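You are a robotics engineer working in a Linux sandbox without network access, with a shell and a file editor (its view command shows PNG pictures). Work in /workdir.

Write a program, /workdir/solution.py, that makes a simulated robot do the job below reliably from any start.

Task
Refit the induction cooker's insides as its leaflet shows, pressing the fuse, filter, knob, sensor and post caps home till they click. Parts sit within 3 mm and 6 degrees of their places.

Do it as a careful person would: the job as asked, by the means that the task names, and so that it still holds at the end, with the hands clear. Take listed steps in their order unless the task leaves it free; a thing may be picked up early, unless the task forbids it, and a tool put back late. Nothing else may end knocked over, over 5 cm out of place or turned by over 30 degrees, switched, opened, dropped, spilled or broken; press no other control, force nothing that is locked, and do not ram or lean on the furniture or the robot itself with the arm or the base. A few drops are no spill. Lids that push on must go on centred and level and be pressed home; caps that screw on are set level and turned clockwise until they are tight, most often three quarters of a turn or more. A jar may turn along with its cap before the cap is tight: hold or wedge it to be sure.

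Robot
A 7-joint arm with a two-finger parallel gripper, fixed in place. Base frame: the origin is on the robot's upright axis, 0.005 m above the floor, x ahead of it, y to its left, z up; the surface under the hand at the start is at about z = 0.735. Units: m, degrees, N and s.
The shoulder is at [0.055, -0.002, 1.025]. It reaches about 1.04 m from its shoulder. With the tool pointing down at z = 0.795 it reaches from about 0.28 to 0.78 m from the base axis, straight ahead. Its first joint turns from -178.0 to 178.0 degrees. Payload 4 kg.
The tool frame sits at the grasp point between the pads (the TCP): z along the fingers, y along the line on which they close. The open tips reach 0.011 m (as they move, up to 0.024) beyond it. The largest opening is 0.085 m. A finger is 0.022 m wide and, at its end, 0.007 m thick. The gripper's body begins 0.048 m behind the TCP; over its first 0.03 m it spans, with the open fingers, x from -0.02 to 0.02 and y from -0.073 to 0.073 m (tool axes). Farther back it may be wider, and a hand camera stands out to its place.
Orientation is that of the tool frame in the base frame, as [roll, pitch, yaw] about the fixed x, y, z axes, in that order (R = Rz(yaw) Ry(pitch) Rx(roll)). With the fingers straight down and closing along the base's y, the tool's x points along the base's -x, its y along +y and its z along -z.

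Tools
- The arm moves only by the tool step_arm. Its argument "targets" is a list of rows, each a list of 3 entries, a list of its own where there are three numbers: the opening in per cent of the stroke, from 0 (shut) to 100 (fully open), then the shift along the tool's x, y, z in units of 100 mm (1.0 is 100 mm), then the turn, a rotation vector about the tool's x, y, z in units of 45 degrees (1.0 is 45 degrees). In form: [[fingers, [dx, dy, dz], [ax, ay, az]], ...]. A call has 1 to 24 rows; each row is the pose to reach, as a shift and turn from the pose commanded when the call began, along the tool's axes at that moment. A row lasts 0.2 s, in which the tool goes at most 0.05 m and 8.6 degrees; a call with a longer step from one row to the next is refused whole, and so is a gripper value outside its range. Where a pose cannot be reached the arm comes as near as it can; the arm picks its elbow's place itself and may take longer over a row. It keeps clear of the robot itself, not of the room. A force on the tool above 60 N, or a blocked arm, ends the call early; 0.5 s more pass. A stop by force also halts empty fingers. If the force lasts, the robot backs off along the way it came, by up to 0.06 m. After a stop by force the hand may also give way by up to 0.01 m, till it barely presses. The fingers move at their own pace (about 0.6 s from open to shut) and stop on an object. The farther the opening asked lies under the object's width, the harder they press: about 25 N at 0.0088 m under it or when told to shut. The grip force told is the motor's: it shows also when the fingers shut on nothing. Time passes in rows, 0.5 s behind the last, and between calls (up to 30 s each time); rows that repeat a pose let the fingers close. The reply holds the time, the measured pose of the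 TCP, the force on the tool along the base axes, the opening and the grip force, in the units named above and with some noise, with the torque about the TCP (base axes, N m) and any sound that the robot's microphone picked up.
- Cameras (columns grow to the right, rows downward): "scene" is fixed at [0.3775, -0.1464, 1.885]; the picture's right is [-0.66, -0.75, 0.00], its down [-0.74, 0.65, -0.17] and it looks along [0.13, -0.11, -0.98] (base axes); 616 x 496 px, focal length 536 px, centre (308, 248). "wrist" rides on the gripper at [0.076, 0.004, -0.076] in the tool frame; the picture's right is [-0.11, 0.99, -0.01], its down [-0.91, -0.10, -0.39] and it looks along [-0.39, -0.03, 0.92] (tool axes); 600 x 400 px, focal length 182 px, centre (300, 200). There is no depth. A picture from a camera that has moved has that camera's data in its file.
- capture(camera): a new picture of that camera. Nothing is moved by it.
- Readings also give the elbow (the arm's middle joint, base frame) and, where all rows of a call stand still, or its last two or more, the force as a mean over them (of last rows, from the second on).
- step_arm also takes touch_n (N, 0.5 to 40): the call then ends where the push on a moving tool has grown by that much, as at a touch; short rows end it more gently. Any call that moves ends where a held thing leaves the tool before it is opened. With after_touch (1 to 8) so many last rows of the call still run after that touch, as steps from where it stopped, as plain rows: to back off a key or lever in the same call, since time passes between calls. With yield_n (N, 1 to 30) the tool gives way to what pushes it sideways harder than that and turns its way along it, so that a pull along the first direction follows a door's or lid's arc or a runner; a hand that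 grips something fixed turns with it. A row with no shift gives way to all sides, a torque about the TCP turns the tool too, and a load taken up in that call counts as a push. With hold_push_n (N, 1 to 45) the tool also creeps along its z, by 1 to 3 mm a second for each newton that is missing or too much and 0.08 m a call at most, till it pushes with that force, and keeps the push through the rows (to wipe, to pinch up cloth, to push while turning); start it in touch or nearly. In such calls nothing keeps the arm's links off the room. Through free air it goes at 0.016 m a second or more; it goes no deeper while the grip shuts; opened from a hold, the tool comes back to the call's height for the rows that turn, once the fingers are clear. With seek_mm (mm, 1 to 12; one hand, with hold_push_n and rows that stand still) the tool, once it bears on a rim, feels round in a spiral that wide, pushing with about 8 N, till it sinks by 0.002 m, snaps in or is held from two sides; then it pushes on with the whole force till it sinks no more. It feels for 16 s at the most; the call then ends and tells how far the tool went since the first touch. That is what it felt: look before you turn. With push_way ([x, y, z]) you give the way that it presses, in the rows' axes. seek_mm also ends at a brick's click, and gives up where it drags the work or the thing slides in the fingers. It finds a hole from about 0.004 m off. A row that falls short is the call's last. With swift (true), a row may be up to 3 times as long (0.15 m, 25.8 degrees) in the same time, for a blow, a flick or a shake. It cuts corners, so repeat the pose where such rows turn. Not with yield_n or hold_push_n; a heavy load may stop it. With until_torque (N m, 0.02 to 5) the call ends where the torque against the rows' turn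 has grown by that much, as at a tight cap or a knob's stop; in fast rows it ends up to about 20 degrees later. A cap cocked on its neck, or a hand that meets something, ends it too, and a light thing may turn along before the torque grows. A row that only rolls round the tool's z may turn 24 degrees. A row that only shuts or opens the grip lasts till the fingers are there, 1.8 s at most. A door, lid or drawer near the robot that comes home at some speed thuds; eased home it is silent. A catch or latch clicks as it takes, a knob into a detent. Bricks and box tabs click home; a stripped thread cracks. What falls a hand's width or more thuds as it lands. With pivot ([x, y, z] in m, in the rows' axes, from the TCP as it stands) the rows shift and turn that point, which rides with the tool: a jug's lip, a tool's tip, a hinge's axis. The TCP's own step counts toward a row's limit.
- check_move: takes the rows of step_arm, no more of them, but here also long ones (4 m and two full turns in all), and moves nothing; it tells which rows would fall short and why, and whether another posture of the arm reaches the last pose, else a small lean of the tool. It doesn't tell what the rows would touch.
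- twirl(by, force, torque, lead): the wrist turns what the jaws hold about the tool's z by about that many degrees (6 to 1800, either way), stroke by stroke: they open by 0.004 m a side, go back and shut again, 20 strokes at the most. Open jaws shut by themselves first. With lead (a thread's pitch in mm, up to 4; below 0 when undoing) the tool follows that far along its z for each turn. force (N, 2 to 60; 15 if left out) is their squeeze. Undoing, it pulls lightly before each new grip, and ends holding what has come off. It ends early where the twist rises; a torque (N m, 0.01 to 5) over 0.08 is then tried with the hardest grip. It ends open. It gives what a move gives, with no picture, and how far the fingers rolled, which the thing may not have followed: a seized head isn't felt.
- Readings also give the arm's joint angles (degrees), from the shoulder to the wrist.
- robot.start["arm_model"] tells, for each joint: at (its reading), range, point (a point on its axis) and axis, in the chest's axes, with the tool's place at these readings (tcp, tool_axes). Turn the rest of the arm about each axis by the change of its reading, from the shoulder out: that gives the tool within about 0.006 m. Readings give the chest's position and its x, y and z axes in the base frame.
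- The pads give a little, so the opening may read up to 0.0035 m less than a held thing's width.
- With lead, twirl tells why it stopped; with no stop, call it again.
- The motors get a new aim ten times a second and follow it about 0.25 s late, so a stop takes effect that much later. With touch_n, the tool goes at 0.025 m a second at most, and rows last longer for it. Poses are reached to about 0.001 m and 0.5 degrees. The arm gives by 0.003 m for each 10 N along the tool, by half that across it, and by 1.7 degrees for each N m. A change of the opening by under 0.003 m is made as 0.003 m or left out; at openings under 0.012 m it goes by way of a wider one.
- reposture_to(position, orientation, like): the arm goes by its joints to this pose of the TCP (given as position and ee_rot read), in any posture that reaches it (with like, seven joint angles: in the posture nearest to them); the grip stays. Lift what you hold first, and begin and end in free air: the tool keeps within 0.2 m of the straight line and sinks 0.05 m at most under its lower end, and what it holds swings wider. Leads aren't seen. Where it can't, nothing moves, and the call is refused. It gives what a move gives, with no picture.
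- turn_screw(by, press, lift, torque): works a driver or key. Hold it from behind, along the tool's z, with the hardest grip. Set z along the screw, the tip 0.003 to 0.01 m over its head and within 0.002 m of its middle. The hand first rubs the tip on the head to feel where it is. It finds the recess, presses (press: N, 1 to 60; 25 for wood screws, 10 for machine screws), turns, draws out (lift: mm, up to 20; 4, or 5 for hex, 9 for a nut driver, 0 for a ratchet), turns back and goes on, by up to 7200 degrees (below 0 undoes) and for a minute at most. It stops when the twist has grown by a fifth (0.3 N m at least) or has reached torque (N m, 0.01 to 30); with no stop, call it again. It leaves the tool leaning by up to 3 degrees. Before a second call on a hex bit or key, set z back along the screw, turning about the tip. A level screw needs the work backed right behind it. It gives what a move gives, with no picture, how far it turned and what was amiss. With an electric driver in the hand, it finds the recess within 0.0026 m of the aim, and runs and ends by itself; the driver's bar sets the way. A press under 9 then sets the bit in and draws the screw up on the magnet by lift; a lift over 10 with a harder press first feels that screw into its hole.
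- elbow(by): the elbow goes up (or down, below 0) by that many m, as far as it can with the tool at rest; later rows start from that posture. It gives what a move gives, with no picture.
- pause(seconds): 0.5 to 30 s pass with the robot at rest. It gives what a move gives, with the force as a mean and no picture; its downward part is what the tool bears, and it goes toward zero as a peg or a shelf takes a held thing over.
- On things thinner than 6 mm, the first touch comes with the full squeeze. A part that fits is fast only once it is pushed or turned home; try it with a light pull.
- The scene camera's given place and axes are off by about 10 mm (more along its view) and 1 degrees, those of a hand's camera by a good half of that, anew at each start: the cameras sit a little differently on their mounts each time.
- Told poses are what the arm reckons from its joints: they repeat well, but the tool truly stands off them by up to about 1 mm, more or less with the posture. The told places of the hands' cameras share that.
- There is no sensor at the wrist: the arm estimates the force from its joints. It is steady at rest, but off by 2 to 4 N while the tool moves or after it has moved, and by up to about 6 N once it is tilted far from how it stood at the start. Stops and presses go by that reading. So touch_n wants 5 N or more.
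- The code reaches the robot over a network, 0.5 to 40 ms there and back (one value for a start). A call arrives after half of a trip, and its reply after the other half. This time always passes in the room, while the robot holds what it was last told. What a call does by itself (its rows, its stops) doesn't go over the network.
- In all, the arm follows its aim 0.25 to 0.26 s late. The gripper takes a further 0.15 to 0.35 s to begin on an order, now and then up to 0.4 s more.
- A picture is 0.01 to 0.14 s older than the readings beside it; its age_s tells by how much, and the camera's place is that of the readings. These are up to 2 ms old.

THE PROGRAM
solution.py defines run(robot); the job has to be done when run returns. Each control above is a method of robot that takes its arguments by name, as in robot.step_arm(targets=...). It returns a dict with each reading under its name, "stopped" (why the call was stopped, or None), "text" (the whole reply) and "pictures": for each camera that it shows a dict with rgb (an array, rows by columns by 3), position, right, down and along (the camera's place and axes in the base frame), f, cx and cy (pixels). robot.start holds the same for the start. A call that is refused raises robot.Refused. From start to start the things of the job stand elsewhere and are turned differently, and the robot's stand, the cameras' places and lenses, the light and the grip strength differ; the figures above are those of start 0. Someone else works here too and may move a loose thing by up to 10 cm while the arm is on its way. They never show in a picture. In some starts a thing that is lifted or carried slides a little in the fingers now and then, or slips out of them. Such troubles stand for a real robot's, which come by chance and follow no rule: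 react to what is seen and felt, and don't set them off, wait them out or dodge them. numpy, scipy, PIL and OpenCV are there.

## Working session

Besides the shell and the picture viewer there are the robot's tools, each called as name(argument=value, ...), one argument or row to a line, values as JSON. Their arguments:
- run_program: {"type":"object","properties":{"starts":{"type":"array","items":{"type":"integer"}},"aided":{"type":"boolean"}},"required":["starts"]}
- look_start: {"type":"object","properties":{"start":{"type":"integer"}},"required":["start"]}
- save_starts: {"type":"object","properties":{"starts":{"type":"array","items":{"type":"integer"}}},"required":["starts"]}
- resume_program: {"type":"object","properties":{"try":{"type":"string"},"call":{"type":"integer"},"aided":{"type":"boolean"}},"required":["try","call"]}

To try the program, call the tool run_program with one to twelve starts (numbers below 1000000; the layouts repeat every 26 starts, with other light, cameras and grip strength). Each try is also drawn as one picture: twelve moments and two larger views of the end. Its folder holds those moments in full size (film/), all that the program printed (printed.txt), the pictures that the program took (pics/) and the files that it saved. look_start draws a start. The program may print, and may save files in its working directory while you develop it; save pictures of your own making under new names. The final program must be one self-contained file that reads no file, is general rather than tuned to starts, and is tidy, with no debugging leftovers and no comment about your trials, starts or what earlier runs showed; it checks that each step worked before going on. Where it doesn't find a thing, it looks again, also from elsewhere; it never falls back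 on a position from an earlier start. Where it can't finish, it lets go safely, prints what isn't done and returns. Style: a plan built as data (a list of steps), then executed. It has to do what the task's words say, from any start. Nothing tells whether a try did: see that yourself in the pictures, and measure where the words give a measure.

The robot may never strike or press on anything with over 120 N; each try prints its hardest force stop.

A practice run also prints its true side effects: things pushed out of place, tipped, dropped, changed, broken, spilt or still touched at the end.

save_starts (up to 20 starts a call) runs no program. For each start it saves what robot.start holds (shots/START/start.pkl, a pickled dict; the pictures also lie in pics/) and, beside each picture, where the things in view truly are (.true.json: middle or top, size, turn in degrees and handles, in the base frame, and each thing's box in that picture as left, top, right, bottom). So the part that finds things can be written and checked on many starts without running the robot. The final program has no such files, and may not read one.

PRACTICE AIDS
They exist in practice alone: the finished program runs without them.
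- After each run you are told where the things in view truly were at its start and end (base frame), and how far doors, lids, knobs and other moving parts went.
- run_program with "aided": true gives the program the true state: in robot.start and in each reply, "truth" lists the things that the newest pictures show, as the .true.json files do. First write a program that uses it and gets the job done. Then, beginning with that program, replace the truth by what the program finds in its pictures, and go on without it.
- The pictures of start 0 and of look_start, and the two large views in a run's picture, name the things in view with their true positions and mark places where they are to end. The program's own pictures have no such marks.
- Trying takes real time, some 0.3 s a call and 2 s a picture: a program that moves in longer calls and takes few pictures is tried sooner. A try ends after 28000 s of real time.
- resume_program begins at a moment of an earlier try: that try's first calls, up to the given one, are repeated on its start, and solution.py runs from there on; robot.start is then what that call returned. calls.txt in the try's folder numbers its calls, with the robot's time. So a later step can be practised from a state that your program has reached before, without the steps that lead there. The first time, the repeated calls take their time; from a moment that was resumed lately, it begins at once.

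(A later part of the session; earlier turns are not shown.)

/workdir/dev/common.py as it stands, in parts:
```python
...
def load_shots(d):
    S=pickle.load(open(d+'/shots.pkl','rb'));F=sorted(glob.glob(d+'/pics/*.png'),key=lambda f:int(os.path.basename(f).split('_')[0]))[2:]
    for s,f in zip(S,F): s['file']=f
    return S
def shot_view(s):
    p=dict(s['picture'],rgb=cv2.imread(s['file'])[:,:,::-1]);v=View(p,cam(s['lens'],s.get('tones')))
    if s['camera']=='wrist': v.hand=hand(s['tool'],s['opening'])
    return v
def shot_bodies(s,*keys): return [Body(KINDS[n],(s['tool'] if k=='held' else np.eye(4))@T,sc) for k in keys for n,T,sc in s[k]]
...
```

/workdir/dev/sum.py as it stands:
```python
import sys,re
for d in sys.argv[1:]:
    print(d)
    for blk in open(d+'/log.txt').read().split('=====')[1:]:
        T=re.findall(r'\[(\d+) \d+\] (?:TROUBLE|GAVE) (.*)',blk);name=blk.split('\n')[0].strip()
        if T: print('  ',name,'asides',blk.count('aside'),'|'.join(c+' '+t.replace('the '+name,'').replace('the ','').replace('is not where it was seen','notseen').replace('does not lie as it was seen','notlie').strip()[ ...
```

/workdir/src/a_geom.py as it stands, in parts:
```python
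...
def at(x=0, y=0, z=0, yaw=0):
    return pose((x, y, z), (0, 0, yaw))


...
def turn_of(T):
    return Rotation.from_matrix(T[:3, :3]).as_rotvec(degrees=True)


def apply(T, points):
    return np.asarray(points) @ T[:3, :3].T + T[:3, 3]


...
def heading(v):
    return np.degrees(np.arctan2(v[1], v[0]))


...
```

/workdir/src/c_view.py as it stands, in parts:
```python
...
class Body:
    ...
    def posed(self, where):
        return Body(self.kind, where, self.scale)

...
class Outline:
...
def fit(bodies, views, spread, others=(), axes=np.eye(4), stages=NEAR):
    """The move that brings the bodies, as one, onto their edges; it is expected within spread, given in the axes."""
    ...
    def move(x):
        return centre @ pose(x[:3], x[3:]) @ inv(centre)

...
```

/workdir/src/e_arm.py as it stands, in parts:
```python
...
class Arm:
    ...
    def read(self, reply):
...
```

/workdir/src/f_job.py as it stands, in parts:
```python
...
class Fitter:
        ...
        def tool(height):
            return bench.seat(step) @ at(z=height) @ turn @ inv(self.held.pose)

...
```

run_program(
  starts=[52,53,54,55,56,57,58,59,60,61,62,63],
)

```text
start 52: the program ran to its end; ended at 965 s after 695 calls; force stops 0; side effects: none; picture: runs/037_start52/film.png
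truly, at the start (base frame, m): cooker chassis middle [0.476, -0.34, 0.768], turned -131.0 degrees; power board middle [0.776, -0.272, 0.75], turned -131.0 degrees; heat sink middle [0.624, -0.158, 0.749], turned 41.0 degrees; cooling fan middle [0.71, -0.165, 0.745], turned 71.0 degrees; display board middle [0.559, -0.072, 0.746], turned -129.0 degrees; induction coil middle [0.387, -0.653, 0.745], turned 39.0 degrees; blue sleeve middle [0.304, -0.433, 0.75], turned 13.0 degrees; blue sleeve middle [0.264, -0.387, 0.75], turned -106.0 degrees; blue sleeve middle [0.251, -0.553, 0.75], turned 167.0 degrees; ceramic fuse middle [0.786, -0.06, 0.749], turned -100.0 degrees; mains filter middle [0.682, -0.093, 0.748], turned 33.0 degrees; red dial knob middle [0.191, -0.557, 0.743], turned -71.0 degrees; heat sensor middle [0.729, 0.078, 0.745], turned 133.0 degrees; green post cap middle [0.314, -0.793, 0.743], turned -67.0 degrees; green post cap middle [0.242, -0.612, 0.743], turned 168.0 degrees; green post cap middle [0.273, -0.511, 0.743], turned 155.0 degrees
truly, at the end (base frame, m): cooker chassis middle [0.475, -0.339, 0.768], turned -131.0 degrees; power board middle [0.546, -0.401, 0.765], turned -131.0 degrees; heat sink middle [0.594, -0.371, 0.767], turned 49.0 degrees; cooling fan middle [0.485, -0.27, 0.754], turned 49.0 degrees; display board middle [0.381, -0.257, 0.761], turned -131.0 degrees; induction coil middle [0.472, -0.337, 0.794], turned -131.0 degrees; blue sleeve middle [0.439, -0.434, 0.77], turned -95.0 degrees; blue sleeve middle [0.409, -0.282, 0.77], turned -159.0 degrees; ceramic fuse middle [0.492, -0.437, 0.763], turned 49.0 degrees; mains filter middle [0.408, -0.359, 0.757], turned -131.0 degrees; red dial knob middle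 [0.349, -0.293, 0.768], turned -127.0 degrees; heat sensor middle [0.483, -0.346, 0.805], turned 92.0 degrees; green post cap middle [0.439, -0.434, 0.799], turned -49.0 degrees; green post cap middle [0.41, -0.282, 0.799], turned -158.0 degrees; green post cap middle [0.564, -0.292, 0.799], turned -113.0 degrees
Mishap: the fan does not lie as it was seen.
All parts are fitted.

start 53: the program ran to its end; ended at 812 s after 577 calls; force stops 0; side effects: none; picture: runs/037_start53/film.png
truly, at the start (base frame, m): cooker chassis middle [0.38, -0.457, 0.772], turned -134.0 degrees; power board middle [0.679, -0.336, 0.755], turned 69.0 degrees; heat sink middle [0.556, -0.315, 0.753], turned -154.0 degrees; cooling fan middle [0.601, -0.133, 0.75], turned 42.0 degrees; display board middle [0.46, -0.208, 0.75], turned -156.0 degrees; induction coil middle [0.16, -0.695, 0.75], turned 58.0 degrees; blue sleeve middle [0.169, -0.473, 0.755], turned 160.0 degrees; blue sleeve middle [-0.011, -0.606, 0.755], turned -60.0 degrees; blue sleeve middle [0.029, -0.545, 0.755], turned 8.0 degrees; ceramic fuse middle [0.066, -0.515, 0.754], turned 102.0 degrees; mains filter middle [0.475, -0.264, 0.753], turned 50.0 degrees; red dial knob middle [0.614, -0.264, 0.748], turned 117.0 degrees; heat sensor middle [0.119, -0.434, 0.75], turned -104.0 degrees; green post cap middle [0.53, -0.247, 0.748], turned -170.0 degrees; green post cap middle [0.307, -0.265, 0.748], turned 34.0 degrees; green post cap middle [0.163, -0.392, 0.748], turned -149.0 degrees
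truly, at the end (base frame, m): cooker chassis middle [0.38, -0.457, 0.772], turned -134.0 degrees; power board middle [0.448, -0.523, 0.77], turned -134.0 degrees; heat sink middle [0.498, -0.497, 0.771], turned 46.0 degrees; cooling fan middle [0.394, -0.389, 0.758], turned 46.0 degrees; display board middle [0.289, -0.37, 0.765], turned -134.0 degrees; induction coil middle [0.377, -0.455, 0.799], turned -134.0 degrees; blue sleeve middle [0.339, -0.55, 0.774], turned -118.0 degrees; blue sleeve middle [0.316, -0.396, 0.774], turned 53.0 degrees; ceramic fuse middle [0.392, -0.555, 0.767], turned 46.0 degrees; mains filter middle [0.311, -0.473, 0.762], turned -134.0 degrees; red dial knob middle [0.255, -0.404, 0.773], turned 12.0 degrees; heat sensor middle [0.387, -0.464, 0.81], turned -85.0 degrees; green post cap middle [0.317, -0.396, 0.803], turned 163.0 degrees; green post cap middle [0.34, -0.55, 0.803], turned 157.0 degrees; green post cap middle [0.471, -0.413, 0.803], turned -83.0 degrees; fuse rest middle [0.066, -0.515, 0.747], turned -78.0 degrees
All parts are fitted.

start 54: the program ran to its end; ended at 886 s after 651 calls; force stops 0; side effects: none; picture: runs/037_start54/film.png
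truly, at the start (base frame, m): cooker chassis middle [0.409, -0.522, 0.779], turned -149.0 degrees; power board middle [0.681, -0.389, 0.763], turned -146.0 degrees; heat sink middle [0.542, -0.353, 0.762], turned -136.0 degrees; cooling fan middle [0.661, -0.154, 0.759], turned 110.0 degrees; display board middle [0.547, -0.211, 0.759], turned -153.0 degrees; induction coil middle [0.285, -0.743, 0.759], turned 127.0 degrees; blue sleeve middle [0.097, -0.59, 0.763], turned -160.0 degrees; blue sleeve middle [0.619, -0.302, 0.763], turned 84.0 degrees; blue sleeve middle [0.118, -0.643, 0.763], turned 155.0 degrees; ceramic fuse middle [0.772, -0.458, 0.762], turned -102.0 degrees; mains filter middle [0.177, -0.5, 0.761], turned -76.0 degrees; red dial knob middle [0.189, -0.622, 0.757], turned 174.0 degrees; heat sensor middle [0.368, -0.318, 0.759], turned 8.0 degrees; green post cap middle [0.207, -0.564, 0.757], turned -4.0 degrees; green post cap middle [0.02, -0.637, 0.757], turned 137.0 degrees; green post cap middle [0.678, -0.249, 0.757], turned -94.0 degrees
truly, at the end (base frame, m): cooker chassis middle [0.408, -0.523, 0.779], turned -149.0 degrees; power board middle [0.451, -0.597, 0.777], turned -149.0 degrees; heat sink middle [0.501, -0.586, 0.778], turned -149.0 degrees; cooling fan middle [0.437, -0.467, 0.766], turned 30.0 degrees; display board middle [0.35, -0.426, 0.773], turned -149.0 degrees; induction coil middle [0.407, -0.52, 0.803], turned -150.0 degrees; blue sleeve middle [0.351, -0.593, 0.781], turned 53.0 degrees; blue sleeve middle [0.368, -0.456, 0.781], turned 141.0 degrees; ceramic fuse middle [0.396, -0.612, 0.775], turned -149.0 degrees; mains filter middle [0.345, -0.521, 0.769], turned -149.0 degrees; red dial knob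 middle [0.313, -0.448, 0.78], turned 99.0 degrees; heat sensor middle [0.413, -0.531, 0.813], turned -10.0 degrees; green post cap middle [0.351, -0.594, 0.807], turned -43.0 degrees; green post cap middle [0.368, -0.456, 0.807], turned -171.0 degrees; green post cap middle [0.497, -0.507, 0.807], turned -58.0 degrees
All parts are fitted.

start 55: the program ran to its end; ended at 1121 s after 741 calls; force stops 0; side effects: none; picture: runs/037_start55/film.png
truly, at the start (base frame, m): cooker chassis middle [0.43, -0.431, 0.773], turned -143.0 degrees; power board middle [0.722, -0.274, 0.758], turned -141.0 degrees; heat sink middle [0.584, -0.237, 0.756], turned 68.0 degrees; cooling fan middle [0.687, -0.084, 0.753], turned -33.0 degrees; display board middle [0.396, -0.194, 0.754], turned -144.0 degrees; induction coil middle [0.178, -0.697, 0.753], turned 67.0 degrees; blue sleeve middle [0.255, -0.43, 0.758], turned -12.0 degrees; blue sleeve middle [0.232, -0.504, 0.758], turned 124.0 degrees; blue sleeve middle [0.303, -0.51, 0.758], turned 24.0 degrees; ceramic fuse middle [0.498, -0.231, 0.757], turned 143.0 degrees; mains filter middle [0.559, -0.163, 0.756], turned 24.0 degrees; red dial knob middle [0.145, -0.433, 0.752], turned 118.0 degrees; heat sensor middle [0.247, -0.322, 0.753], turned 105.0 degrees; green post cap middle [0.207, -0.459, 0.752], turned -47.0 degrees; green post cap middle [0.318, -0.589, 0.752], turned 21.0 degrees; green post cap middle [0.381, -0.63, 0.752], turned 0.0 degrees
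truly, at the end (base frame, m): cooker chassis middle [0.427, -0.43, 0.773], turned -143.0 degrees; power board middle [0.478, -0.497, 0.771], turned -143.0 degrees; heat sink middle [0.526, -0.48, 0.772], turned 37.0 degrees; cooling fan middle [0.45, -0.37, 0.761], turned -53.0 degrees; display board middle [0.359, -0.34, 0.767], turned -143.0 degrees; induction coil middle [0.425, -0.427, 0.797], turned -143.0 degrees; blue sleeve middle [0.379, -0.506, 0.775], turned 77.0 degrees; blue sleeve middle [0.38, -0.368, 0.775], turned 150.0 degrees; ceramic fuse middle [0.424, -0.518, 0.769], turned 37.0 degrees; mains filter middle [0.365, -0.435, 0.764], turned -143.0 degrees; red dial knob middle [0.324, -0.366, 0.774], turned 49.0 degrees; heat sensor middle [0.433, -0.437, 0.807], turned 115.0 degrees; green post cap middle [0.514, -0.404, 0.801], turned 53.0 degrees; green post cap middle [0.379, -0.506, 0.801], turned -47.0 degrees; green post cap middle [0.38, -0.368, 0.801], turned 22.0 degrees
Mishap: the heat sink does not go into its seat.
All parts are fitted.

start 56: the program ran to its end; ended at 1023 s after 656 calls; force stops 0; side effects: none; picture: runs/037_start56/film.png
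truly, at the start (base frame, m): cooker chassis middle [0.512, -0.401, 0.764], turned -123.0 degrees; power board middle [0.791, -0.264, 0.747], turned -142.0 degrees; heat sink middle [0.682, 0.049, 0.746], turned -114.0 degrees; cooling fan middle [0.624, -0.223, 0.742], turned 177.0 degrees; display board middle [0.55, -0.07, 0.742], turned -143.0 degrees; induction coil middle [0.309, -0.669, 0.742], turned -112.0 degrees; blue sleeve middle [0.3, -0.516, 0.747], turned 164.0 degrees; blue sleeve middle [0.294, -0.34, 0.747], turned -42.0 degrees; blue sleeve middle [0.359, -0.56, 0.747], turned -9.0 degrees; ceramic fuse middle [0.55, -0.19, 0.746], turned 45.0 degrees; mains filter middle [0.099, -0.563, 0.745], turned -123.0 degrees; red dial knob middle [0.206, -0.449, 0.74], turned -21.0 degrees; heat sensor middle [0.686, -0.08, 0.742], turned 34.0 degrees; green post cap middle [0.384, -0.233, 0.74], turned 140.0 degrees; green post cap middle [0.203, -0.533, 0.74], turned 60.0 degrees; green post cap middle [0.161, -0.557, 0.74], turned 164.0 degrees
truly, at the end (base frame, m): cooker chassis middle [0.513, -0.401, 0.764], turned -123.0 degrees; power board middle [0.59, -0.451, 0.762], turned -123.0 degrees; heat sink middle [0.633, -0.415, 0.763], turned 57.0 degrees; cooling fan middle [0.512, -0.332, 0.75], turned 147.0 degrees; display board middle [0.409, -0.335, 0.757], turned -123.0 degrees; induction coil middle [0.509, -0.4, 0.79], turned -123.0 degrees; blue sleeve middle [0.492, -0.498, 0.766], turned -178.0 degrees; blue sleeve middle [0.441, -0.356, 0.766], turned 7.0 degrees; ceramic fuse middle [0.543, -0.493, 0.76], turned -123.0 degrees; mains filter middle [0.451, -0.43, 0.754], turned -123.0 degrees; red dial knob middle [0.383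, -0.374, 0.765], turned -68.0 degrees; heat sensor middle [0.521, -0.407, 0.801], turned -4.0 degrees; green post cap middle [0.592, -0.342, 0.794], turned -166.0 degrees; green post cap middle [0.492, -0.498, 0.794], turned 21.0 degrees; green post cap middle [0.441, -0.355, 0.794], turned -166.0 degrees
All parts are fitted.

start 57: the program ran to its end; ended at 972 s after 657 calls; force stops 0; side effects: none; picture: runs/037_start57/film.png
truly, at the start (base frame, m): cooker chassis middle [0.614, -0.203, 0.77], turned 172.0 degrees; power board middle [0.721, 0.132, 0.753], turned 86.0 degrees; heat sink middle [0.574, 0.025, 0.752], turned 167.0 degrees; cooling fan middle [0.51, 0.273, 0.748], turned -126.0 degrees; display board middle [0.477, 0.097, 0.749], turned -104.0 degrees; induction coil middle [0.662, -0.614, 0.748], turned 49.0 degrees; blue sleeve middle [0.537, 0.085, 0.754], turned -44.0 degrees; blue sleeve middle [0.491, -0.482, 0.754], turned -54.0 degrees; blue sleeve middle [0.453, -0.292, 0.754], turned -112.0 degrees; ceramic fuse middle [0.576, 0.15, 0.752], turned 85.0 degrees; mains filter middle [0.789, -0.18, 0.752], turned -8.0 degrees; red dial knob middle [0.821, -0.023, 0.747], turned -78.0 degrees; heat sensor middle [0.426, -0.553, 0.748], turned 76.0 degrees; green post cap middle [0.446, -0.075, 0.747], turned 170.0 degrees; green post cap middle [0.432, -0.136, 0.747], turned 126.0 degrees; green post cap middle [0.525, -0.423, 0.747], turned 164.0 degrees
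truly, at the end (base frame, m): cooker chassis middle [0.622, -0.2, 0.77], turned 172.0 degrees; power board middle [0.611, -0.29, 0.768], turned 172.0 degrees; heat sink middle [0.66, -0.313, 0.769], turned -8.0 degrees; cooling fan middle [0.683, -0.173, 0.757], turned 172.0 degrees; display board middle [0.639, -0.083, 0.763], turned 172.0 degrees; induction coil middle [0.622, -0.197, 0.795], turned 172.0 degrees; blue sleeve middle [0.633, -0.119, 0.772], turned -14.0 degrees; blue sleeve middle [0.529, -0.222, 0.772], turned -120.0 degrees; ceramic fuse middle [0.554, -0.265, 0.765], turned 172.0 degrees; mains filter middle [0.572, -0.158, 0.76], turned -8.0 degrees; red dial knob middle [0.594, -0.076, 0.771], turned -38.0 degrees; heat sensor middle [0.621, -0.21, 0.806], turned 110.0 degrees; green post cap middle [0.529, -0.222, 0.799], turned 172.0 degrees; green post cap middle [0.633, -0.119, 0.799], turned 58.0 degrees; green post cap middle [0.707, -0.246, 0.799], turned -173.0 degrees
Mishap: the arm fell short (stopped in row 5: the held thing left the tool; the commanded pose is now the measured one).
Mishap: the arm fell short (stopped in row 4: the held thing left the tool; the commanded pose is now the measured one).
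All parts are fitted.

start 58: the program ran to its end; ended at 822 s after 601 calls; force stops 0; side effects: none; picture: runs/037_start58/film.png
truly, at the start (base frame, m): cooker chassis middle [0.419, -0.402, 0.762], turned -143.0 degrees; power board middle [0.797, -0.276, 0.746], turned -155.0 degrees; heat sink middle [0.571, -0.241, 0.744], turned 24.0 degrees; cooling fan middle [0.507, -0.184, 0.741], turned -110.0 degrees; display board middle [0.467, -0.074, 0.741], turned -135.0 degrees; induction coil middle [0.31, -0.652, 0.741], turned -149.0 degrees; blue sleeve middle [0.15, -0.454, 0.746], turned -128.0 degrees; blue sleeve middle [0.149, -0.729, 0.746], turned -68.0 degrees; blue sleeve middle [0.078, -0.508, 0.746], turned -105.0 degrees; ceramic fuse middle [0.708, -0.199, 0.745], turned 149.0 degrees; mains filter middle [0.646, -0.124, 0.744], turned -146.0 degrees; red dial knob middle [0.305, -0.247, 0.739], turned 14.0 degrees; heat sensor middle [0.624, -0.327, 0.741], turned 50.0 degrees; green post cap middle [0.139, -0.509, 0.739], turned -118.0 degrees; green post cap middle [0.359, -0.17, 0.739], turned -13.0 degrees; green post cap middle [0.07, -0.475, 0.739], turned 146.0 degrees
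truly, at the end (base frame, m): cooker chassis middle [0.419, -0.403, 0.762], turned -143.0 degrees; power board middle [0.474, -0.476, 0.76], turned -143.0 degrees; heat sink middle [0.526, -0.459, 0.762], turned 37.0 degrees; cooling fan middle [0.444, -0.339, 0.749], turned -143.0 degrees; display board middle [0.347, -0.305, 0.756], turned -143.0 degrees; induction coil middle [0.417, -0.4, 0.788], turned -143.0 degrees; blue sleeve middle [0.37, -0.335, 0.765], turned -17.0 degrees; blue sleeve middle [0.367, -0.484, 0.765], turned -75.0 degrees; ceramic fuse middle [0.416, -0.499, 0.759], turned 37.0 degrees; mains filter middle [0.352, -0.408, 0.752], turned 37.0 degrees; red dial knob middle [0.31, -0.333, 0.763], turned -105.0 degrees; heat sensor middle [0.425, -0.41, 0.799], turned 30.0 degrees; green post cap middle [0.369, -0.335, 0.792], turned -97.0 degrees; green post cap middle [0.513, -0.375, 0.792], turned -23.0 degrees; green post cap middle [0.367, -0.485, 0.792], turned 117.0 degrees
Mishap: the post cap does not lie as it was seen.
All parts are fitted.

start 59: the program ran to its end; ended at 842 s after 607 calls; force stops 0; side effects: none; picture: runs/037_start59/film.png
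truly, at the start (base frame, m): cooker chassis middle [0.351, -0.427, 0.774], turned -144.0 degrees; power board middle [0.672, -0.292, 0.758], turned -128.0 degrees; heat sink middle [0.54, -0.159, 0.757], turned -118.0 degrees; cooling fan middle [0.564, -0.01, 0.753], turned 172.0 degrees; display board middle [0.424, -0.142, 0.754], turned -121.0 degrees; induction coil middle [0.282, -0.807, 0.753], turned -131.0 degrees; blue sleeve middle [0.194, -0.549, 0.758], turned -45.0 degrees; blue sleeve middle [0.541, -0.559, 0.758], turned 13.0 degrees; blue sleeve middle [0.147, -0.51, 0.758], turned -124.0 degrees; ceramic fuse middle [0.457, -0.251, 0.757], turned 66.0 degrees; mains filter middle [0.643, -0.15, 0.756], turned 9.0 degrees; red dial knob middle [0.341, -0.2, 0.752], turned -154.0 degrees; heat sensor middle [0.396, -0.649, 0.753], turned -103.0 degrees; green post cap middle [0.147, -0.587, 0.752], turned -135.0 degrees; green post cap middle [0.093, -0.645, 0.752], turned -75.0 degrees; green post cap middle [0.243, -0.556, 0.752], turned 134.0 degrees
truly, at the end (base frame, m): cooker chassis middle [0.351, -0.427, 0.774], turned -144.0 degrees; power board middle [0.402, -0.497, 0.772], turned -143.0 degrees; heat sink middle [0.452, -0.48, 0.773], turned -143.0 degrees; cooling fan middle [0.374, -0.367, 0.761], turned 127.0 degrees; display board middle [0.282, -0.334, 0.768], turned -144.0 degrees; induction coil middle [0.349, -0.424, 0.799], turned -144.0 degrees; blue sleeve middle [0.3, -0.505, 0.776], turned -32.0 degrees; blue sleeve middle [0.303, -0.363, 0.776], turned -93.0 degrees; ceramic fuse middle [0.347, -0.519, 0.77], turned 37.0 degrees; mains filter middle [0.286, -0.432, 0.764], turned -144.0 degrees; red dial knob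 middle [0.247, -0.36, 0.775], turned -82.0 degrees; heat sensor middle [0.357, -0.435, 0.809], turned -65.0 degrees; green post cap middle [0.44, -0.402, 0.803], turned -36.0 degrees; green post cap middle [0.3, -0.505, 0.803], turned -98.0 degrees; green post cap middle [0.303, -0.363, 0.803], turned 149.0 degrees
Mishap: the fan does not lie as it was seen.
All parts are fitted.

start 60: the program ran to its end; ended at 1562 s after 923 calls; force stops 0; side effects: none; picture: runs/037_start60/film.png
truly, at the start (base frame, m): cooker chassis middle [0.435, -0.447, 0.767], turned -141.0 degrees; power board middle [0.78, -0.318, 0.749], turned 69.0 degrees; heat sink middle [0.661, -0.272, 0.748], turned 45.0 degrees; cooling fan middle [0.686, -0.108, 0.744], turned 127.0 degrees; display board middle [0.544, -0.164, 0.744], turned -137.0 degrees; induction coil middle [0.277, -0.652, 0.744], turned -150.0 degrees; blue sleeve middle [0.659, -0.478, 0.749], turned -76.0 degrees; blue sleeve middle [0.261, -0.487, 0.749], turned 91.0 degrees; blue sleeve middle [0.584, -0.261, 0.749], turned -80.0 degrees; ceramic fuse middle [0.626, -0.19, 0.748], turned 92.0 degrees; mains filter middle [0.768, -0.165, 0.747], turned -159.0 degrees; red dial knob middle [0.095, -0.646, 0.742], turned 35.0 degrees; heat sensor middle [0.14, -0.582, 0.744], turned -41.0 degrees; green post cap middle [0.2, -0.538, 0.742], turned -92.0 degrees; green post cap middle [0.22, -0.462, 0.742], turned 75.0 degrees; green post cap middle [0.143, -0.522, 0.742], turned 78.0 degrees
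truly, at the end (base frame, m): cooker chassis middle [0.436, -0.447, 0.767], turned -141.0 degrees; power board middle [0.496, -0.52, 0.764], turned -141.0 degrees; heat sink middle [0.549, -0.499, 0.766], turned 39.0 degrees; cooling fan middle [0.458, -0.38, 0.752], turned 129.0 degrees; display board middle [0.355, -0.349, 0.76], turned -141.0 degrees; induction coil middle [0.433, -0.444, 0.794], turned -141.0 degrees; blue sleeve middle [0.38, -0.379, 0.769], turned -69.0 degrees; blue sleeve middle [0.385, -0.534, 0.769], turned 100.0 degrees; ceramic fuse middle [0.437, -0.547, 0.762], turned 39.0 degrees; mains filter middle [0.366, -0.455, 0.756], turned 39.0 degrees; red dial knob middle [0.317, -0.38, 0.767], turned -14.0 degrees; heat sensor middle [0.442, -0.455, 0.805], turned 70.0 degrees; green post cap middle [0.532, -0.414, 0.798], turned 28.0 degrees; green post cap middle [0.38, -0.379, 0.798], turned 99.0 degrees; green post cap middle [0.385, -0.535, 0.798], turned 109.0 degrees
Mishap: the arm fell short (stopped in row 8: the force on the tool changed by as much as was asked; the commanded pose now lies on the row's line, as far along as the tool got).
Mishap: the arm fell short (stopped in row 6: the force on the tool changed by as much as was asked; the commanded pose now lies on the row's line, as far along as the tool got).
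Mishap: the arm fell short (stopped in row 7: the force on the tool changed by as much as was asked; the commanded pose now lies on the row's line, as far along as the tool got).
All parts are fitted.

start 61: the program ran to its end; ended at 862 s after 599 calls; force stops 0; side effects: none; picture: runs/037_start61/film.png
truly, at the start (base frame, m): cooker chassis middle [0.409, -0.356, 0.765], turned 36.0 degrees; power board middle [0.666, -0.252, 0.748], turned -126.0 degrees; heat sink middle [0.723, -0.057, 0.746], turned -53.0 degrees; cooling fan middle [0.627, 0.009, 0.743], turned -23.0 degrees; display board middle [0.459, -0.08, 0.743], turned -138.0 degrees; induction coil middle [0.244, -0.689, 0.743], turned 109.0 degrees; blue sleeve middle [0.029, -0.678, 0.748], turned 0.0 degrees; blue sleeve middle [0.541, -0.14, 0.748], turned -49.0 degrees; blue sleeve middle [0.131, -0.521, 0.748], turned 155.0 degrees; ceramic fuse middle [0.658, -0.079, 0.747], turned 49.0 degrees; mains filter middle [-0.035, -0.594, 0.746], turned -58.0 degrees; red dial knob middle [0.06, -0.527, 0.741], turned -163.0 degrees; heat sensor middle [0.112, -0.607, 0.743], turned 100.0 degrees; green post cap middle [0.562, -0.249, 0.741], turned 103.0 degrees; green post cap middle [0.062, -0.489, 0.741], turned -10.0 degrees; green post cap middle [0.104, -0.442, 0.741], turned 177.0 degrees
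truly, at the end (base frame, m): cooker chassis middle [0.409, -0.356, 0.765], turned 36.0 degrees; power board middle [0.354, -0.28, 0.762], turned 36.0 degrees; heat sink middle [0.301, -0.298, 0.764], turned 36.0 degrees; cooling fan middle [0.384, -0.42, 0.751], turned -54.0 degrees; display board middle [0.482, -0.455, 0.758], turned 36.0 degrees; induction coil middle [0.411, -0.359, 0.791], turned 36.0 degrees; blue sleeve middle [0.463, -0.273, 0.767], turned 54.0 degrees; blue sleeve middle [0.314, -0.382, 0.767], turned -90.0 degrees; blue sleeve middle [0.46, -0.425, 0.767], turned -160.0 degrees; ceramic fuse middle [0.413, -0.258, 0.76], turned 36.0 degrees; mains filter middle [0.478, -0.351, 0.754], turned 36.0 degrees; red dial knob middle [0.521, -0.427, 0.766], turned -37.0 degrees; heat sensor middle [0.403, -0.348, 0.802], turned 139.0 degrees; green post cap middle [0.459, -0.425, 0.795], turned 91.0 degrees; green post cap middle [0.313, -0.382, 0.795], turned 80.0 degrees; green post cap middle [0.464, -0.273, 0.795], turned 158.0 degrees
All parts are fitted.

start 62: the program ran to its end; ended at 900 s after 628 calls; force stops 0; side effects: none; picture: runs/037_start62/film.png
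truly, at the start (base frame, m): cooker chassis middle [0.552, -0.47, 0.764], turned -157.0 degrees; power board middle [0.884, -0.257, 0.748], turned 140.0 degrees; heat sink middle [0.762, -0.077, 0.747], turned 161.0 degrees; cooling fan middle [0.664, -0.294, 0.743], turned -92.0 degrees; display board middle [0.6, -0.123, 0.744], turned -128.0 degrees; induction coil middle [0.369, -0.725, 0.743], turned 36.0 degrees; blue sleeve middle [0.344, -0.531, 0.748], turned -83.0 degrees; blue sleeve middle [0.23, -0.577, 0.748], turned 25.0 degrees; blue sleeve middle [0.247, -0.526, 0.748], turned -39.0 degrees; ceramic fuse middle [0.656, -0.171, 0.747], turned 7.0 degrees; mains filter middle [0.385, -0.319, 0.746], turned -140.0 degrees; red dial knob middle [0.612, -0.247, 0.742], turned 128.0 degrees; heat sensor middle [0.167, -0.702, 0.743], turned -146.0 degrees; green post cap middle [0.73, -0.168, 0.742], turned -69.0 degrees; green post cap middle [0.222, -0.506, 0.742], turned -115.0 degrees; green post cap middle [0.2, -0.72, 0.742], turned -105.0 degrees
truly, at the end (base frame, m): cooker chassis middle [0.552, -0.47, 0.764], turned -157.0 degrees; power board middle [0.586, -0.551, 0.762], turned -157.0 degrees; heat sink middle [0.638, -0.546, 0.763], turned 23.0 degrees; cooling fan middle [0.588, -0.416, 0.751], turned -157.0 degrees; display board middle [0.506, -0.361, 0.758], turned -157.0 degrees; induction coil middle [0.551, -0.467, 0.789], turned -157.0 degrees; blue sleeve middle [0.484, -0.535, 0.766], turned 52.0 degrees; blue sleeve middle [0.52, -0.395, 0.766], turned -12.0 degrees; ceramic fuse middle [0.526, -0.559, 0.76], turned -157.0 degrees; mains filter middle [0.487, -0.459, 0.754], turned -157.0 degrees; red dial knob middle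 [0.464, -0.379, 0.765], turned 176.0 degrees; heat sensor middle [0.556, -0.479, 0.799], turned -113.0 degrees; green post cap middle [0.646, -0.465, 0.793], turned -82.0 degrees; green post cap middle [0.484, -0.535, 0.793], turned -170.0 degrees; green post cap middle [0.52, -0.395, 0.793], turned -58.0 degrees
Mishap: the sleeve does not lie as it was seen.
All parts are fitted.

start 63: the program ran to its end; ended at 950 s after 654 calls; force stops 0; side effects: none; picture: runs/037_start63/film.png
truly, at the start (base frame, m): cooker chassis middle [0.404, -0.424, 0.759], turned -128.0 degrees; power board middle [0.84, -0.427, 0.744], turned 116.0 degrees; heat sink middle [0.602, -0.212, 0.743], turned -119.0 degrees; cooling fan middle [0.656, -0.075, 0.74], turned 5.0 degrees; display board middle [0.449, -0.16, 0.74], turned -141.0 degrees; induction coil middle [0.291, -0.643, 0.74], turned -145.0 degrees; blue sleeve middle [0.237, -0.344, 0.744], turned -100.0 degrees; blue sleeve middle [0.362, -0.219, 0.744], turned 146.0 degrees; blue sleeve middle [0.021, -0.722, 0.744], turned 44.0 degrees; ceramic fuse middle [0.665, -0.294, 0.743], turned 106.0 degrees; mains filter middle [0.591, -0.346, 0.742], turned -140.0 degrees; red dial knob middle [0.667, -0.411, 0.738], turned 0.0 degrees; heat sensor middle [0.088, -0.625, 0.74], turned 2.0 degrees; green post cap middle [0.029, -0.559, 0.738], turned 33.0 degrees; green post cap middle [0.152, -0.407, 0.738], turned -169.0 degrees; green post cap middle [0.11, -0.518, 0.738], turned 45.0 degrees
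truly, at the end (base frame, m): cooker chassis middle [0.404, -0.424, 0.759], turned -128.0 degrees; power board middle [0.47, -0.474, 0.757], turned -128.0 degrees; heat sink middle [0.51, -0.446, 0.759], turned 52.0 degrees; cooling fan middle [0.41, -0.363, 0.747], turned -38.0 degrees; display board middle [0.316, -0.357, 0.753], turned -128.0 degrees; induction coil middle [0.401, -0.422, 0.783], turned -128.0 degrees; blue sleeve middle [0.343, -0.377, 0.761], turned -89.0 degrees; blue sleeve middle [0.378, -0.509, 0.761], turned 86.0 degrees; ceramic fuse middle [0.425, -0.508, 0.755], turned 52.0 degrees; mains filter middle [0.346, -0.445, 0.75], turned 53.0 degrees; red dial knob middle [0.29, -0.39, 0.76], turned -118.0 degrees; heat sensor middle [0.411, -0.43, 0.793], turned 41.0 degrees; green post cap middle [0.343, -0.377, 0.787], turned 70.0 degrees; green post cap middle [0.378, -0.509, 0.787], turned 153.0 degrees; green post cap middle [0.48, -0.377, 0.787], turned 159.0 degrees
All parts are fitted.
```

```bash
cd /workdir; ls runs/037_start55 runs/037_start55/film | head -40; ls dev; python3 dev/sum.py runs/037_*
```

```text
runs/037_start55:
calls.txt
film
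film.png
joints.txt
log.txt
pics
printed.txt
shots.pkl
solution.py

runs/037_start55/film:
00_0s.png
01_49s.png
02_99s.png
03_142s.png
04_201s.png
05_261s.png
06_371s.png
07_465s.png
08_639s.png
09_877s.png
10_973s.png
11_1121s.png
aided.py
ba.py
bd.sh
build.sh
cal1.py
cal2.py
clips.py
common.py
crop.py
drop.py
dropped.py
ed.py
f_job_old.txt
final.sh
fl.sh
fu.py
fu2.py
hand1.py
hand2.py
hooks.py
jt.py
lay.py
leaf.py
leaf2.py
leaf3.py
lint.py
mk.py
mont.py
ortho.py
ov.py
ovf.py
pmodels.py
pr.py
pr2.py
refine.py
res.py
sheet.py
show.py
sl.py
st.py
sum.py
t0.py
t1.py
t10.py
t11.py
t12.py
t13.py
t14.py
t2.py
t3.py
t3s.py
t4.py
t5.py
t6.py
t7.py
t8.py
t9.py
tab.py
tones.py
x1.py
xlib.py
runs/037_start52
   fan asides 0 258 notlie
runs/037_start53
runs/037_start54
runs/037_start55
   heat sink asides 1 155 does not go into its seat
runs/037_start56
runs/037_start57
   heat sink asides 0 78 arm fell short (stopped in row 5: 
   coil asides 0 484 arm fell short (stopped in row 4: 
runs/037_start58
   post cap asides 0 463 notlie
runs/037_start59
   fan asides 0 182 notlie
runs/037_start60
   power board asides 5 153 arm fell short (stopped in row 8: |218 arm fell short (stopped in row 6: |287 arm fell short (stopped in row 7: 
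runs/037_start61
runs/037_start62
   sleeve asides 0 300 notlie
runs/037_start63
```

```bash
cd /workdir; awk '{split($1,x,"["); if (x[2]>=60 && x[2]<=235) print}' runs/037_start55/log.txt | grep -v 'hold inf' | sed 's/np.float64(\([0-9]*\)[0-9.]*)/\1/g; s/array//g; s/  */ /g' | cut -c1-150 | head -90
```

```text
[64 43] inspect [1.53 0.53 0.8 ] [-0.79 -0.24 0.01] [-0. 0. 1.] 
[64 43] hold 21.309 2 ((34, 44, 0), ([-24.33, 574.78, 779.95, -87.24, -0. , -0. ]))
[67 43] track [ 583.78 -236.7 756.42] 0.899
[70 43] track [ 583.71 -236.74 756.43] 0.907
[73 43] track [ 583.8 -236.8 756.45] 0.862
[74 43] width 34.300 34.675
[82 44] held 0.620 2.935 0.667 0.846 34.300 
[82 44] cooker [-0.15 0.1 0.04] -0.047 0.713
[85 44] held 0.062 2.924 0.660 0.846 34.300 
[85 44] cooker [-0.08 -0.13 0.04] -0.008 0.681
[88 44] >> step_arm {'touch_n': 8} stopped in row 13: {}
[89 44] lowered [ 0.3 -0.78 5.26] 1.900
[90 44] rubbed [-0.6 0.02 5.56] [ 2.8 -0.5 11.6]
[94 44] held 0.347 2.869 0.661 0.846 34.300 
[94 44] cooker [-0.03 -0.08 0.04] 0.009 0.701
[97 44] >> step_arm {'touch_n': 8} stopped in row 15: {}
[98 44] lowered [ 0.49 -0.94 5.97] 2.000
[99 44] rubbed [-0.31 -0.34 5.57] [ 2.2 -1.1 10. ]
[103 44] held 0.002 2.415 0.658 0.846 34.300 
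[103 45] cooker [-0.03 0.36 0.02] 0.029 0.697
[106 45] >> step_arm {'touch_n': 8} stopped in row 13: {}
[107 45] lowered [ 0.22 -0.07 5.59] -0.200
[108 45] rubbed [-0.18 0.13 5.39] [ 0.9 -4.1 10.6]
[112 45] held 0.112 2.649 0.672 0.846 34.300 
[112 45] cooker [-0.29 0.49 0.09] 0.146 0.678
[115 45] >> step_arm {'touch_n': 8} stopped in row 14: {}
[116 45] lowered [0.48 0.12 5.42] 1.900
[117 45] rubbed [0.58 0.62 5.32] [ 2.4 -0.7 10.5]
[121 45] held -0.151 2.514 0.674 0.846 34.300 
[121 45] cooker [-0.02 0.05 -0.27] -0.021 0.689
[124 45] >> step_arm {'touch_n': 8} stopped in row 15: {}
[125 45] lowered [ 0.08 -0.5 5.75] -0.600
[126 45] rubbed [0.68 0.2 5.55] [ 1.1 -1.7 11.2]
[130 45] held 0.154 2.702 0.676 0.846 34.300 
[130 45] cooker [-0.65 0.51 0.25] 0.130 0.683
[133 45] >> step_arm {'touch_n': 8} stopped in row 13: {}
[134 45] lowered [ 0.19 -0.65 5.55] 3.100
[135 45] rubbed [-0.71 0.05 5.35] [ 1.4 -2.5 9.5]
[139 46] held 0.216 2.919 0.640 0.846 34.300 
[139 46] cooker [-0.18 -0.07 -0.07] -0.012 0.690
[142 46] >> step_arm {'touch_n': 8} stopped in row 13: {}
[143 46] lowered [-0.25 -0.33 5.65] 0.000
[144 46] rubbed [-0.45 -0.13 5.55] [ 1.8 -4.1 10.3]
[148 46] held 0.410 2.692 0.668 0.846 34.300 
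[148 46] cooker [-0.13 0.82 0.26] 0.226 0.693
[151 46] >> step_arm {'touch_n': 8} stopped in row 14: {}
[152 46] lowered [0.97 0.53 5.69] 1.600
[153 46] rubbed [0.87 0.73 5.69] [ 3.5 1. 10.7]
[155 46] TROUBLE the heat sink does not go into its seat
[160 52] aside [-83.53 534.01 779.22 8.53 -0.01 0.1 ] [-0. -0. 1.]
[164 52] >> step_arm {'touch_n': 8} stopped in row 17: {}
[165 52] lowered [-0.56 -0.19 5.48] 0.300
[171 52] cooker [-1.23 -0.16 -0.61] -0.139 0.642
[171 52] seated [0.56 0.11 0.02] 2.763 -0.082 0.243 0.226
[174 53] cooker [ 0.6 -0.01 0.29] -0.006 0.667
[174 53] seated [-0.16 0.04 0.01] 1.133 0.060 0.237 0.238
[184 61] inspect [1.47 0.49 0.78] [-0.49 -0.53 0.02] [-0. 0. 1.] 
[197 66] examine [1.54 0.58 0.75] [-0. 0. 1.] 
[197 66] hold 20.059 2 ((34, 44, 0), ([-83.62, 533.84, 780.36, 8.13, -0.13, -0.1 ]))
[201 66] track [ 119.29 -530.67 756.82] 0.881
[204 66] track [ 119.62 -530.76 756.78] 0.812
[207 66] track [ 119.74 -530.81 756.78] 0.780
[208 66] width 34.800 34.675
[216 66] held -0.280 0.049 0.794 0.794 34.800 
[216 67] cooker [-0.25 0.04 -0.24] -0.073 0.620
[219 67] held -0.039 0.031 0.775 0.794 34.800 
[219 67] cooker [0.16 0.09 0.13] -0.029 0.579
[222 67] >> step_arm {'touch_n': 8} stopped in row 18: {}
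[223 67] lowered [ 0.27 -0.2 0.97] -0.900
[227 67] cooker [-0.28 -0.18 0.01] 0.054 0.606
[227 67] seated [0.47 0.09 0.42] 0.845 0.765 0.878 0.871
[227 67] ===== fuse
[232 67] inspect [1.51 0.79 0.72] [-0.29 -0.17 -4.03] [-0. 0. 1.] 
[232 70] hold 132.599 14 ((9, 19, 30), ([-27.8 , 488.9 , 780.4 , -9.82, -5.11, -29.56]))
[235 70] track [ 497.23 -231.38 757.13] 0.693
```

```bash
cd /workdir && awk '{split($1,x,"["); if (x[2]>=25 && x[2]<=360) print}' runs/037_start60/log.txt | grep -v 'hold inf\|survey' | sed 's/np.float64(\([0-9]*\)[0-9.]*)/\1/g; s/array//g; s/  */ /g' | cut -c1-150 | head -130
```

```text
[29 36] inspect [1.39 0.81 0.58] [-0.25 -0.08 0.04] [-0. -0. 1.] 
[32 40] hold 77.613 11 ((32, 42, 66), ([-23.04, 753.63, 765.52, 2.21, 2.09, -53.96]))
[36 40] track [ 779.81 -318.67 749.11] 0.592
[39 40] track [ 779.85 -318.74 749.18] 0.605
[42 40] track [ 779.83 -318.84 749.28] 0.537
[43 40] width 32.600 32.445
[46 40] aside [-22.22 782.85 765.27 37.22 32.77 -43.15] [ 0. -0. 1.]
[52 40] >> step_arm {'touch_n': 8} stopped in row 24: {}
[53 40] lowered [ 0.28 -0.88 -0.17] 0.100
[57 40] straighten [-6.1, 16.9, 22.1, 90.0, 173.3, -74.7, -135.6]
[69 43] inspect [1.36 0.82 0.54] [ 0.68 -1.07 0.1 ] [-0. -0. 1.] 
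[83 45] examine [1.37 0.82 0.55] [-0. -0. 1.] 
[86 47] hold 59.967 5 ((56, 66, 36), ([-20.6 , 806.32, 764.45, -54.18, -29.2 , -21.1 ]))
[90 47] track [ 821.08 -300.74 749.32] 0.561
[93 47] track [ 821. -300.76 749.41] 0.497
[96 47] track [ 820.8 -300.9 749.48] 0.445
[97 47] width 56.200 56.238
[100 47] aside [-18.79 794.41 764.16 33.79 19.9 -29.74] [-0. -0. 1.]
[105 48] >> step_arm {'touch_n': 8} stopped in row 23: {}
[106 48] lowered [-0.56 -0.17 0.24] 0.600
[119 50] inspect [1.35 0.82 0.54] [-0.52 0.09 0.06] [-0. 0. 1.] 
[133 52] examine [1.39 0.83 0.56] [-0. 0. 1.] 
[133 52] hold 67.886 1 ((32, 42, 48), ([-17.01, 784.62, 774.79, -57.9 , -30.49, -19.15]))
[137 52] track [ 829.62 -249.9 749.18] 0.522
[140 52] track [ 829.56 -249.71 749.26] 0.510
[143 52] track [ 829.55 -249.7 749.42] 0.529
[144 52] width 32.600 32.445
[152 52] held 0.666 0.706 0.491 0.589 32.600 
[152 52] cooker [0.31 0.14 0.22] 0.077 0.691
[153 52] >> step_arm {'touch_n': 10} stopped in row 8: {}
[153 52] TROUBLE the arm fell short (stopped in row 8: the force on the tool changed by as much as was asked; the commanded pose now lies on the row's
[158 54] aside [-19.71 788.92 774.63 4.71 2.93 -35.48] [0. 0. 1.]
[164 55] >> step_arm {'touch_n': 8} stopped in row 15: {}
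[165 55] lowered [ 0.02 -0.58 10.37] 0.500
[171 55] cooker [-0.23 0.12 -0.25] -0.032 0.684
[171 55] seated [-0.22 -0.21 0. ] 9.918 0.018 0.028 0.022
[174 55] cooker [ 0.08 0.06 -0.15] -0.018 0.692
[174 55] seated [-0.52 0.25 0.01] 6.076 0.019 0.023 0.027
[184 57] inspect [1.37 0.81 0.56] [ 1.13 -0.74 0.09] [-0. 0. 1.] 
[198 59] examine [1.39 0.82 0.57] [-0. 0. 1.] 
[198 59] hold 66.296 1 ((32, 42, 48), ([-19.74, 789.95, 774.85, 4.61, 2.9 , -35.89]))
[202 59] track [ 831.22 -260.47 749.24] 0.593
[205 60] track [ 831.07 -260.44 749.32] 0.607
[208 60] track [ 831.05 -260.48 749.44] 0.594
[209 60] width 32.600 32.445
[217 60] held -0.288 0.109 0.547 0.612 32.600 
[217 60] cooker [0.03 0.01 0.16] 0.056 0.688
[218 60] >> step_arm {'touch_n': 10} stopped in row 6: {}
[218 60] TROUBLE the arm fell short (stopped in row 6: the force on the tool changed by as much as was asked; the commanded pose now lies on the row's
[223 62] aside [-19.71 788.8 774.4 4.71 2.93 -35.48] [0. 0. 1.]
[229 62] >> step_arm {'touch_n': 8} stopped in row 20: {}
[230 62] lowered [ 0.03 -1.02 4.8 ] 1.700
[236 62] cooker [-0.01 -0.07 0.08] -0.041 0.685
[236 62] seated [ 0.04 -0.01 -0.06] 9.351 0.010 0.026 0.023
[239 63] cooker [-0.09 0.01 -0.23] 0.005 0.696
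[239 63] seated [-0.62 0.13 0.02] 5.069 0.020 0.022 0.028
[242 63] cooker [-0.13 -0.28 0.24] -0.013 0.724
[253 66] inspect [1.38 0.81 0.57] [ 0.08 -0.83 0.53] [-0. 0. 1.] 
[267 68] examine [1.4 0.83 0.57] [-0. 0. 1.] 
[267 68] hold 76.506 1 ((32, 42, 66), ([-19.61, 819.38, 765.91, 4.27, 4.14, -54.07]))
[271 68] track [ 830.1 -260.68 749.48] 0.576
[274 68] track [ 830.03 -260.78 749.51] 0.589
[277 68] track [ 829.94 -260.81 749.61] 0.518
[278 68] width 32.600 32.445
[286 68] held 1.304 0.043 0.423 0.593 32.600 
[286 68] cooker [0.63 0.31 0.34] 0.025 0.695
[287 68] >> step_arm {'touch_n': 10} stopped in row 7: {}
[287 68] TROUBLE the arm fell short (stopped in row 7: the force on the tool changed by as much as was asked; the commanded pose now lies on the row's
[292 70] aside [-19.54 819.54 765.02 4.54 4.28 -53.91] [-0. 0. 1.]
[298 71] >> step_arm {'touch_n': 8} stopped in row 23: {}
[299 71] lowered [-0.15 -0.13 0.98] 3.100
[303 71] straighten [-48.8, 21.4, -41.9, 88.7, 14.6, 75.6, -9.7]
[307 71] cooker [-0.51 -0.09 -0.37] -0.032 0.699
[307 71] seated [-0.64 -0.47 0.02] 5.118 0.017 0.026 0.018
[310 71] cooker [-0.02 0.06 -0.45] -0.008 0.683
[310 71] seated [-0.34 -0.01 -0.01] 5.931 0.022 0.024 0.027
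[313 71] cooker [-0.05 -0.3 0.31] 0.014 0.724
[324 74] inspect [1.36 0.81 0.55] [-0.49 -0.36 0.37] [-0. 0. 1.] 
[338 76] examine [1.39 0.82 0.57] [-0. 0. 1.] 
[338 76] hold 82.533 1 ((32, 42, 72), ([-19.82, 780.22, 770.75, 4.97, 5.32, -59.99]))
[342 76] track [ 829.56 -260.13 749.39] 0.584
[345 76] track [ 829.62 -260.16 749.46] 0.565
[348 76] track [ 829.6 -260.25 749.59] 0.549
[349 76] width 32.600 32.445
[357 76] held -0.212 0.181 0.526 0.580 32.600 
[357 76] cooker [0.49 0.58 0.28] 0.063 0.758
[360 77] held 0.199 0.276 0.476 0.580 32.600 
[360 77] cooker [-0.18 -0.29 0.21] 0.015 0.753
```

```bash
cd /workdir && for c in 150 151 153 154 163 164 165 216 218 219 228 229 285 287 288 356 358; do grep "^$c " runs/037_start60/joints.txt; done; grep -h "touch_n': 10" runs/0{29,37}_*/log.txt | wc -l; grep -l "touch_n': 10" runs/0{2[5-9],37}_*/log.txt; grep -h -A2 " aside " runs/0{2[5-9],37}_*/log.txt | grep lowered | sed 's/.*lowered//' | tr -d '[]' | awk '{printf "%s ", $3}'
```

```text
150 step_arm [-53.0, 37.3, -1.7, 107.0, 37.4, -0.1, -35.9] [0.4479, -0.4827, 0.8539]
151 pause [-53.1, 37.3, -1.9, 106.9, 37.4, 0.0, -35.9] [0.4483, -0.4828, 0.8538]
153 step_arm [-52.1, 40.3, -1.1, 103.7, 36.6, 0.4, -35.9] [0.4601, -0.4953, 0.8394]
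154 pause [-52.2, 40.4, -1.2, 103.7, 36.7, 0.4, -35.9] [0.4599, -0.4957, 0.8395]
163 pause [-32.4, 62.0, -24.0, 68.2, 42.6, 20.5, -23.6] [0.8022, -0.2652, 0.7946]
164 step_arm [-31.8, 62.6, -22.5, 68.5, 42.7, 18.7, -24.5] [0.8026, -0.2666, 0.7848]
165 pause [-31.9, 62.7, -22.8, 68.2, 42.6, 19.3, -24.2] [0.8027, -0.2667, 0.785]
216 pause [-51.8, 37.4, -0.3, 107.0, 66.1, -0.6, -65.4] [0.4489, -0.4818, 0.8528]
218 step_arm [-51.0, 39.7, 0.7, 105.0, 65.6, -1.1, -65.0] [0.4557, -0.491, 0.8401]
219 pause [-50.4, 39.7, 1.6, 105.3, 65.4, -1.7, -65.0] [0.4553, -0.4907, 0.8401]
228 pause [-37.4, 65.2, -36.7, 67.6, 62.7, 27.0, -35.7] [0.8023, -0.2662, 0.7947]
229 step_arm [-36.6, 65.9, -33.9, 68.4, 64.1, 23.5, -38.4] [0.8033, -0.2672, 0.7786]
285 pause [-30.9, 48.0, 29.8, 116.2, 21.5, -38.5, -34.5] [0.4688, -0.5099, 0.8451]
287 step_arm [-31.1, 51.0, 29.8, 113.4, 21.2, -38.4, -35.6] [0.4788, -0.5198, 0.8297]
288 pause [-31.1, 51.0, 29.8, 113.4, 21.1, -38.5, -35.5] [0.4788, -0.5198, 0.8297]
356 pause [-36.8, 48.4, 21.3, 120.4, 11.7, -48.4, -21.3] [0.4656, -0.5045, 0.851]
358 step_arm [-36.8, 55.8, 20.5, 119.5, 8.2, -54.2, -20.8] [0.4656, -0.5032, 0.8025]
3
runs/037_start60/log.txt
-4. 0.42 0.82 5.48 -0.17 0.24 10.37 4.8 0.98 0.24 
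```

```bash
cd /workdir && export OMP_NUM_THREADS=1 && cat > dev/hs.py <<'E'
exec(open('/workdir/dev/common.py').read())
import re
for d in sys.argv[1:]:
    calls={int(m.group(1)) for m in re.finditer(r'^\[(\d+) \d+\] held',open(d+'/log.txt').read(),re.M)}
    for s in load_shots(d):
        if s['call'] not in calls or not s['held']: continue
        view=shot_view(s);(part,)=shot_bodies(s,'held');others=shot_bodies(s,'cooker','loose','fixtures');tool=s['tool']
        level=at(yaw=heading(tool[:,1])-90);R=[]
        for depth in (0,3,6,9):
            sunk=at(z=-depth);t=fit([part.posed(sunk@part.pose)],[view],(0.01,0.01,2.5,0.01,3,0.01),others,level)
            m=t.move@sunk;R.append((t.support,(apply(m,part.middle)-part.middle)[2],norm(turn_of(m))))
        R=np.array(R);k=R[:,0].argmax()
        if abs(R[k,1]-R[0,1])>2 : print(d[5:],s['call'],part.kind.name,R[0],R[k],'%.2f'%(R[k,0]/R[0,0]))
E
python3 dev/hs.py runs/037_* > /tmp/a.txt & python3 dev/hs.py runs/029_* > /tmp/b.txt; wait; cat /tmp/a.txt /tmp/b.txt | head -70
```

```text
037_start52 623 post cap [ 0.38 -1.07  2.23] [ 0.42 -5.91  0.78] 1.12
037_start54 258 fan [ 0.2  -1.66  1.16] [ 0.73 -4.84  0.68] 3.57
037_start55 82 heat sink [0.67 0.62 2.93] [ 0.87 -4.45  0.26] 1.31
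037_start55 85 heat sink [0.66 0.06 2.92] [ 0.88 -5.03  0.21] 1.33
037_start55 94 heat sink [0.66 0.35 2.87] [ 0.86 -4.72  0.28] 1.31
037_start55 103 heat sink [0.66 0.   2.41] [ 0.85 -5.11  0.79] 1.29
037_start55 112 heat sink [0.67 0.11 2.65] [ 0.85 -4.95  0.54] 1.27
037_start55 121 heat sink [ 0.67 -0.15  2.51] [ 0.88 -5.27  0.69] 1.30
037_start55 130 heat sink [0.68 0.15 2.7 ] [ 0.88 -4.91  0.5 ] 1.30
037_start55 139 heat sink [0.64 0.22 2.92] [ 0.81 -4.8   0.26] 1.27
037_start55 148 heat sink [0.67 0.41 2.69] [ 0.89 -4.69  0.48] 1.33
037_start57 464 coil [ 0.24 -1.51  0.51] [ 0.36 -9.06  0.24] 1.48
037_start57 476 coil [0.39 0.34 2.71] [ 0.39 -3.46  0.99] 1.00
037_start61 82 heat sink [0.39 0.34 2.84] [ 0.83 -5.14  0.98] 2.14
029_start28 414 coil [ 0.32 -2.75  1.08] [ 0.36 -8.19  1.08] 1.12
029_start36 180 filter [ 0.52 -0.28  0.31] [ 0.54 -2.42  2.67] 1.04
029_start36 393 sleeve [0.41 0.66 0.69] [ 0.42 -1.83  4.34] 1.01
029_start36 440 coil [ 0.37 -0.92  0.69] [ 0.4  -8.72  0.79] 1.07
```

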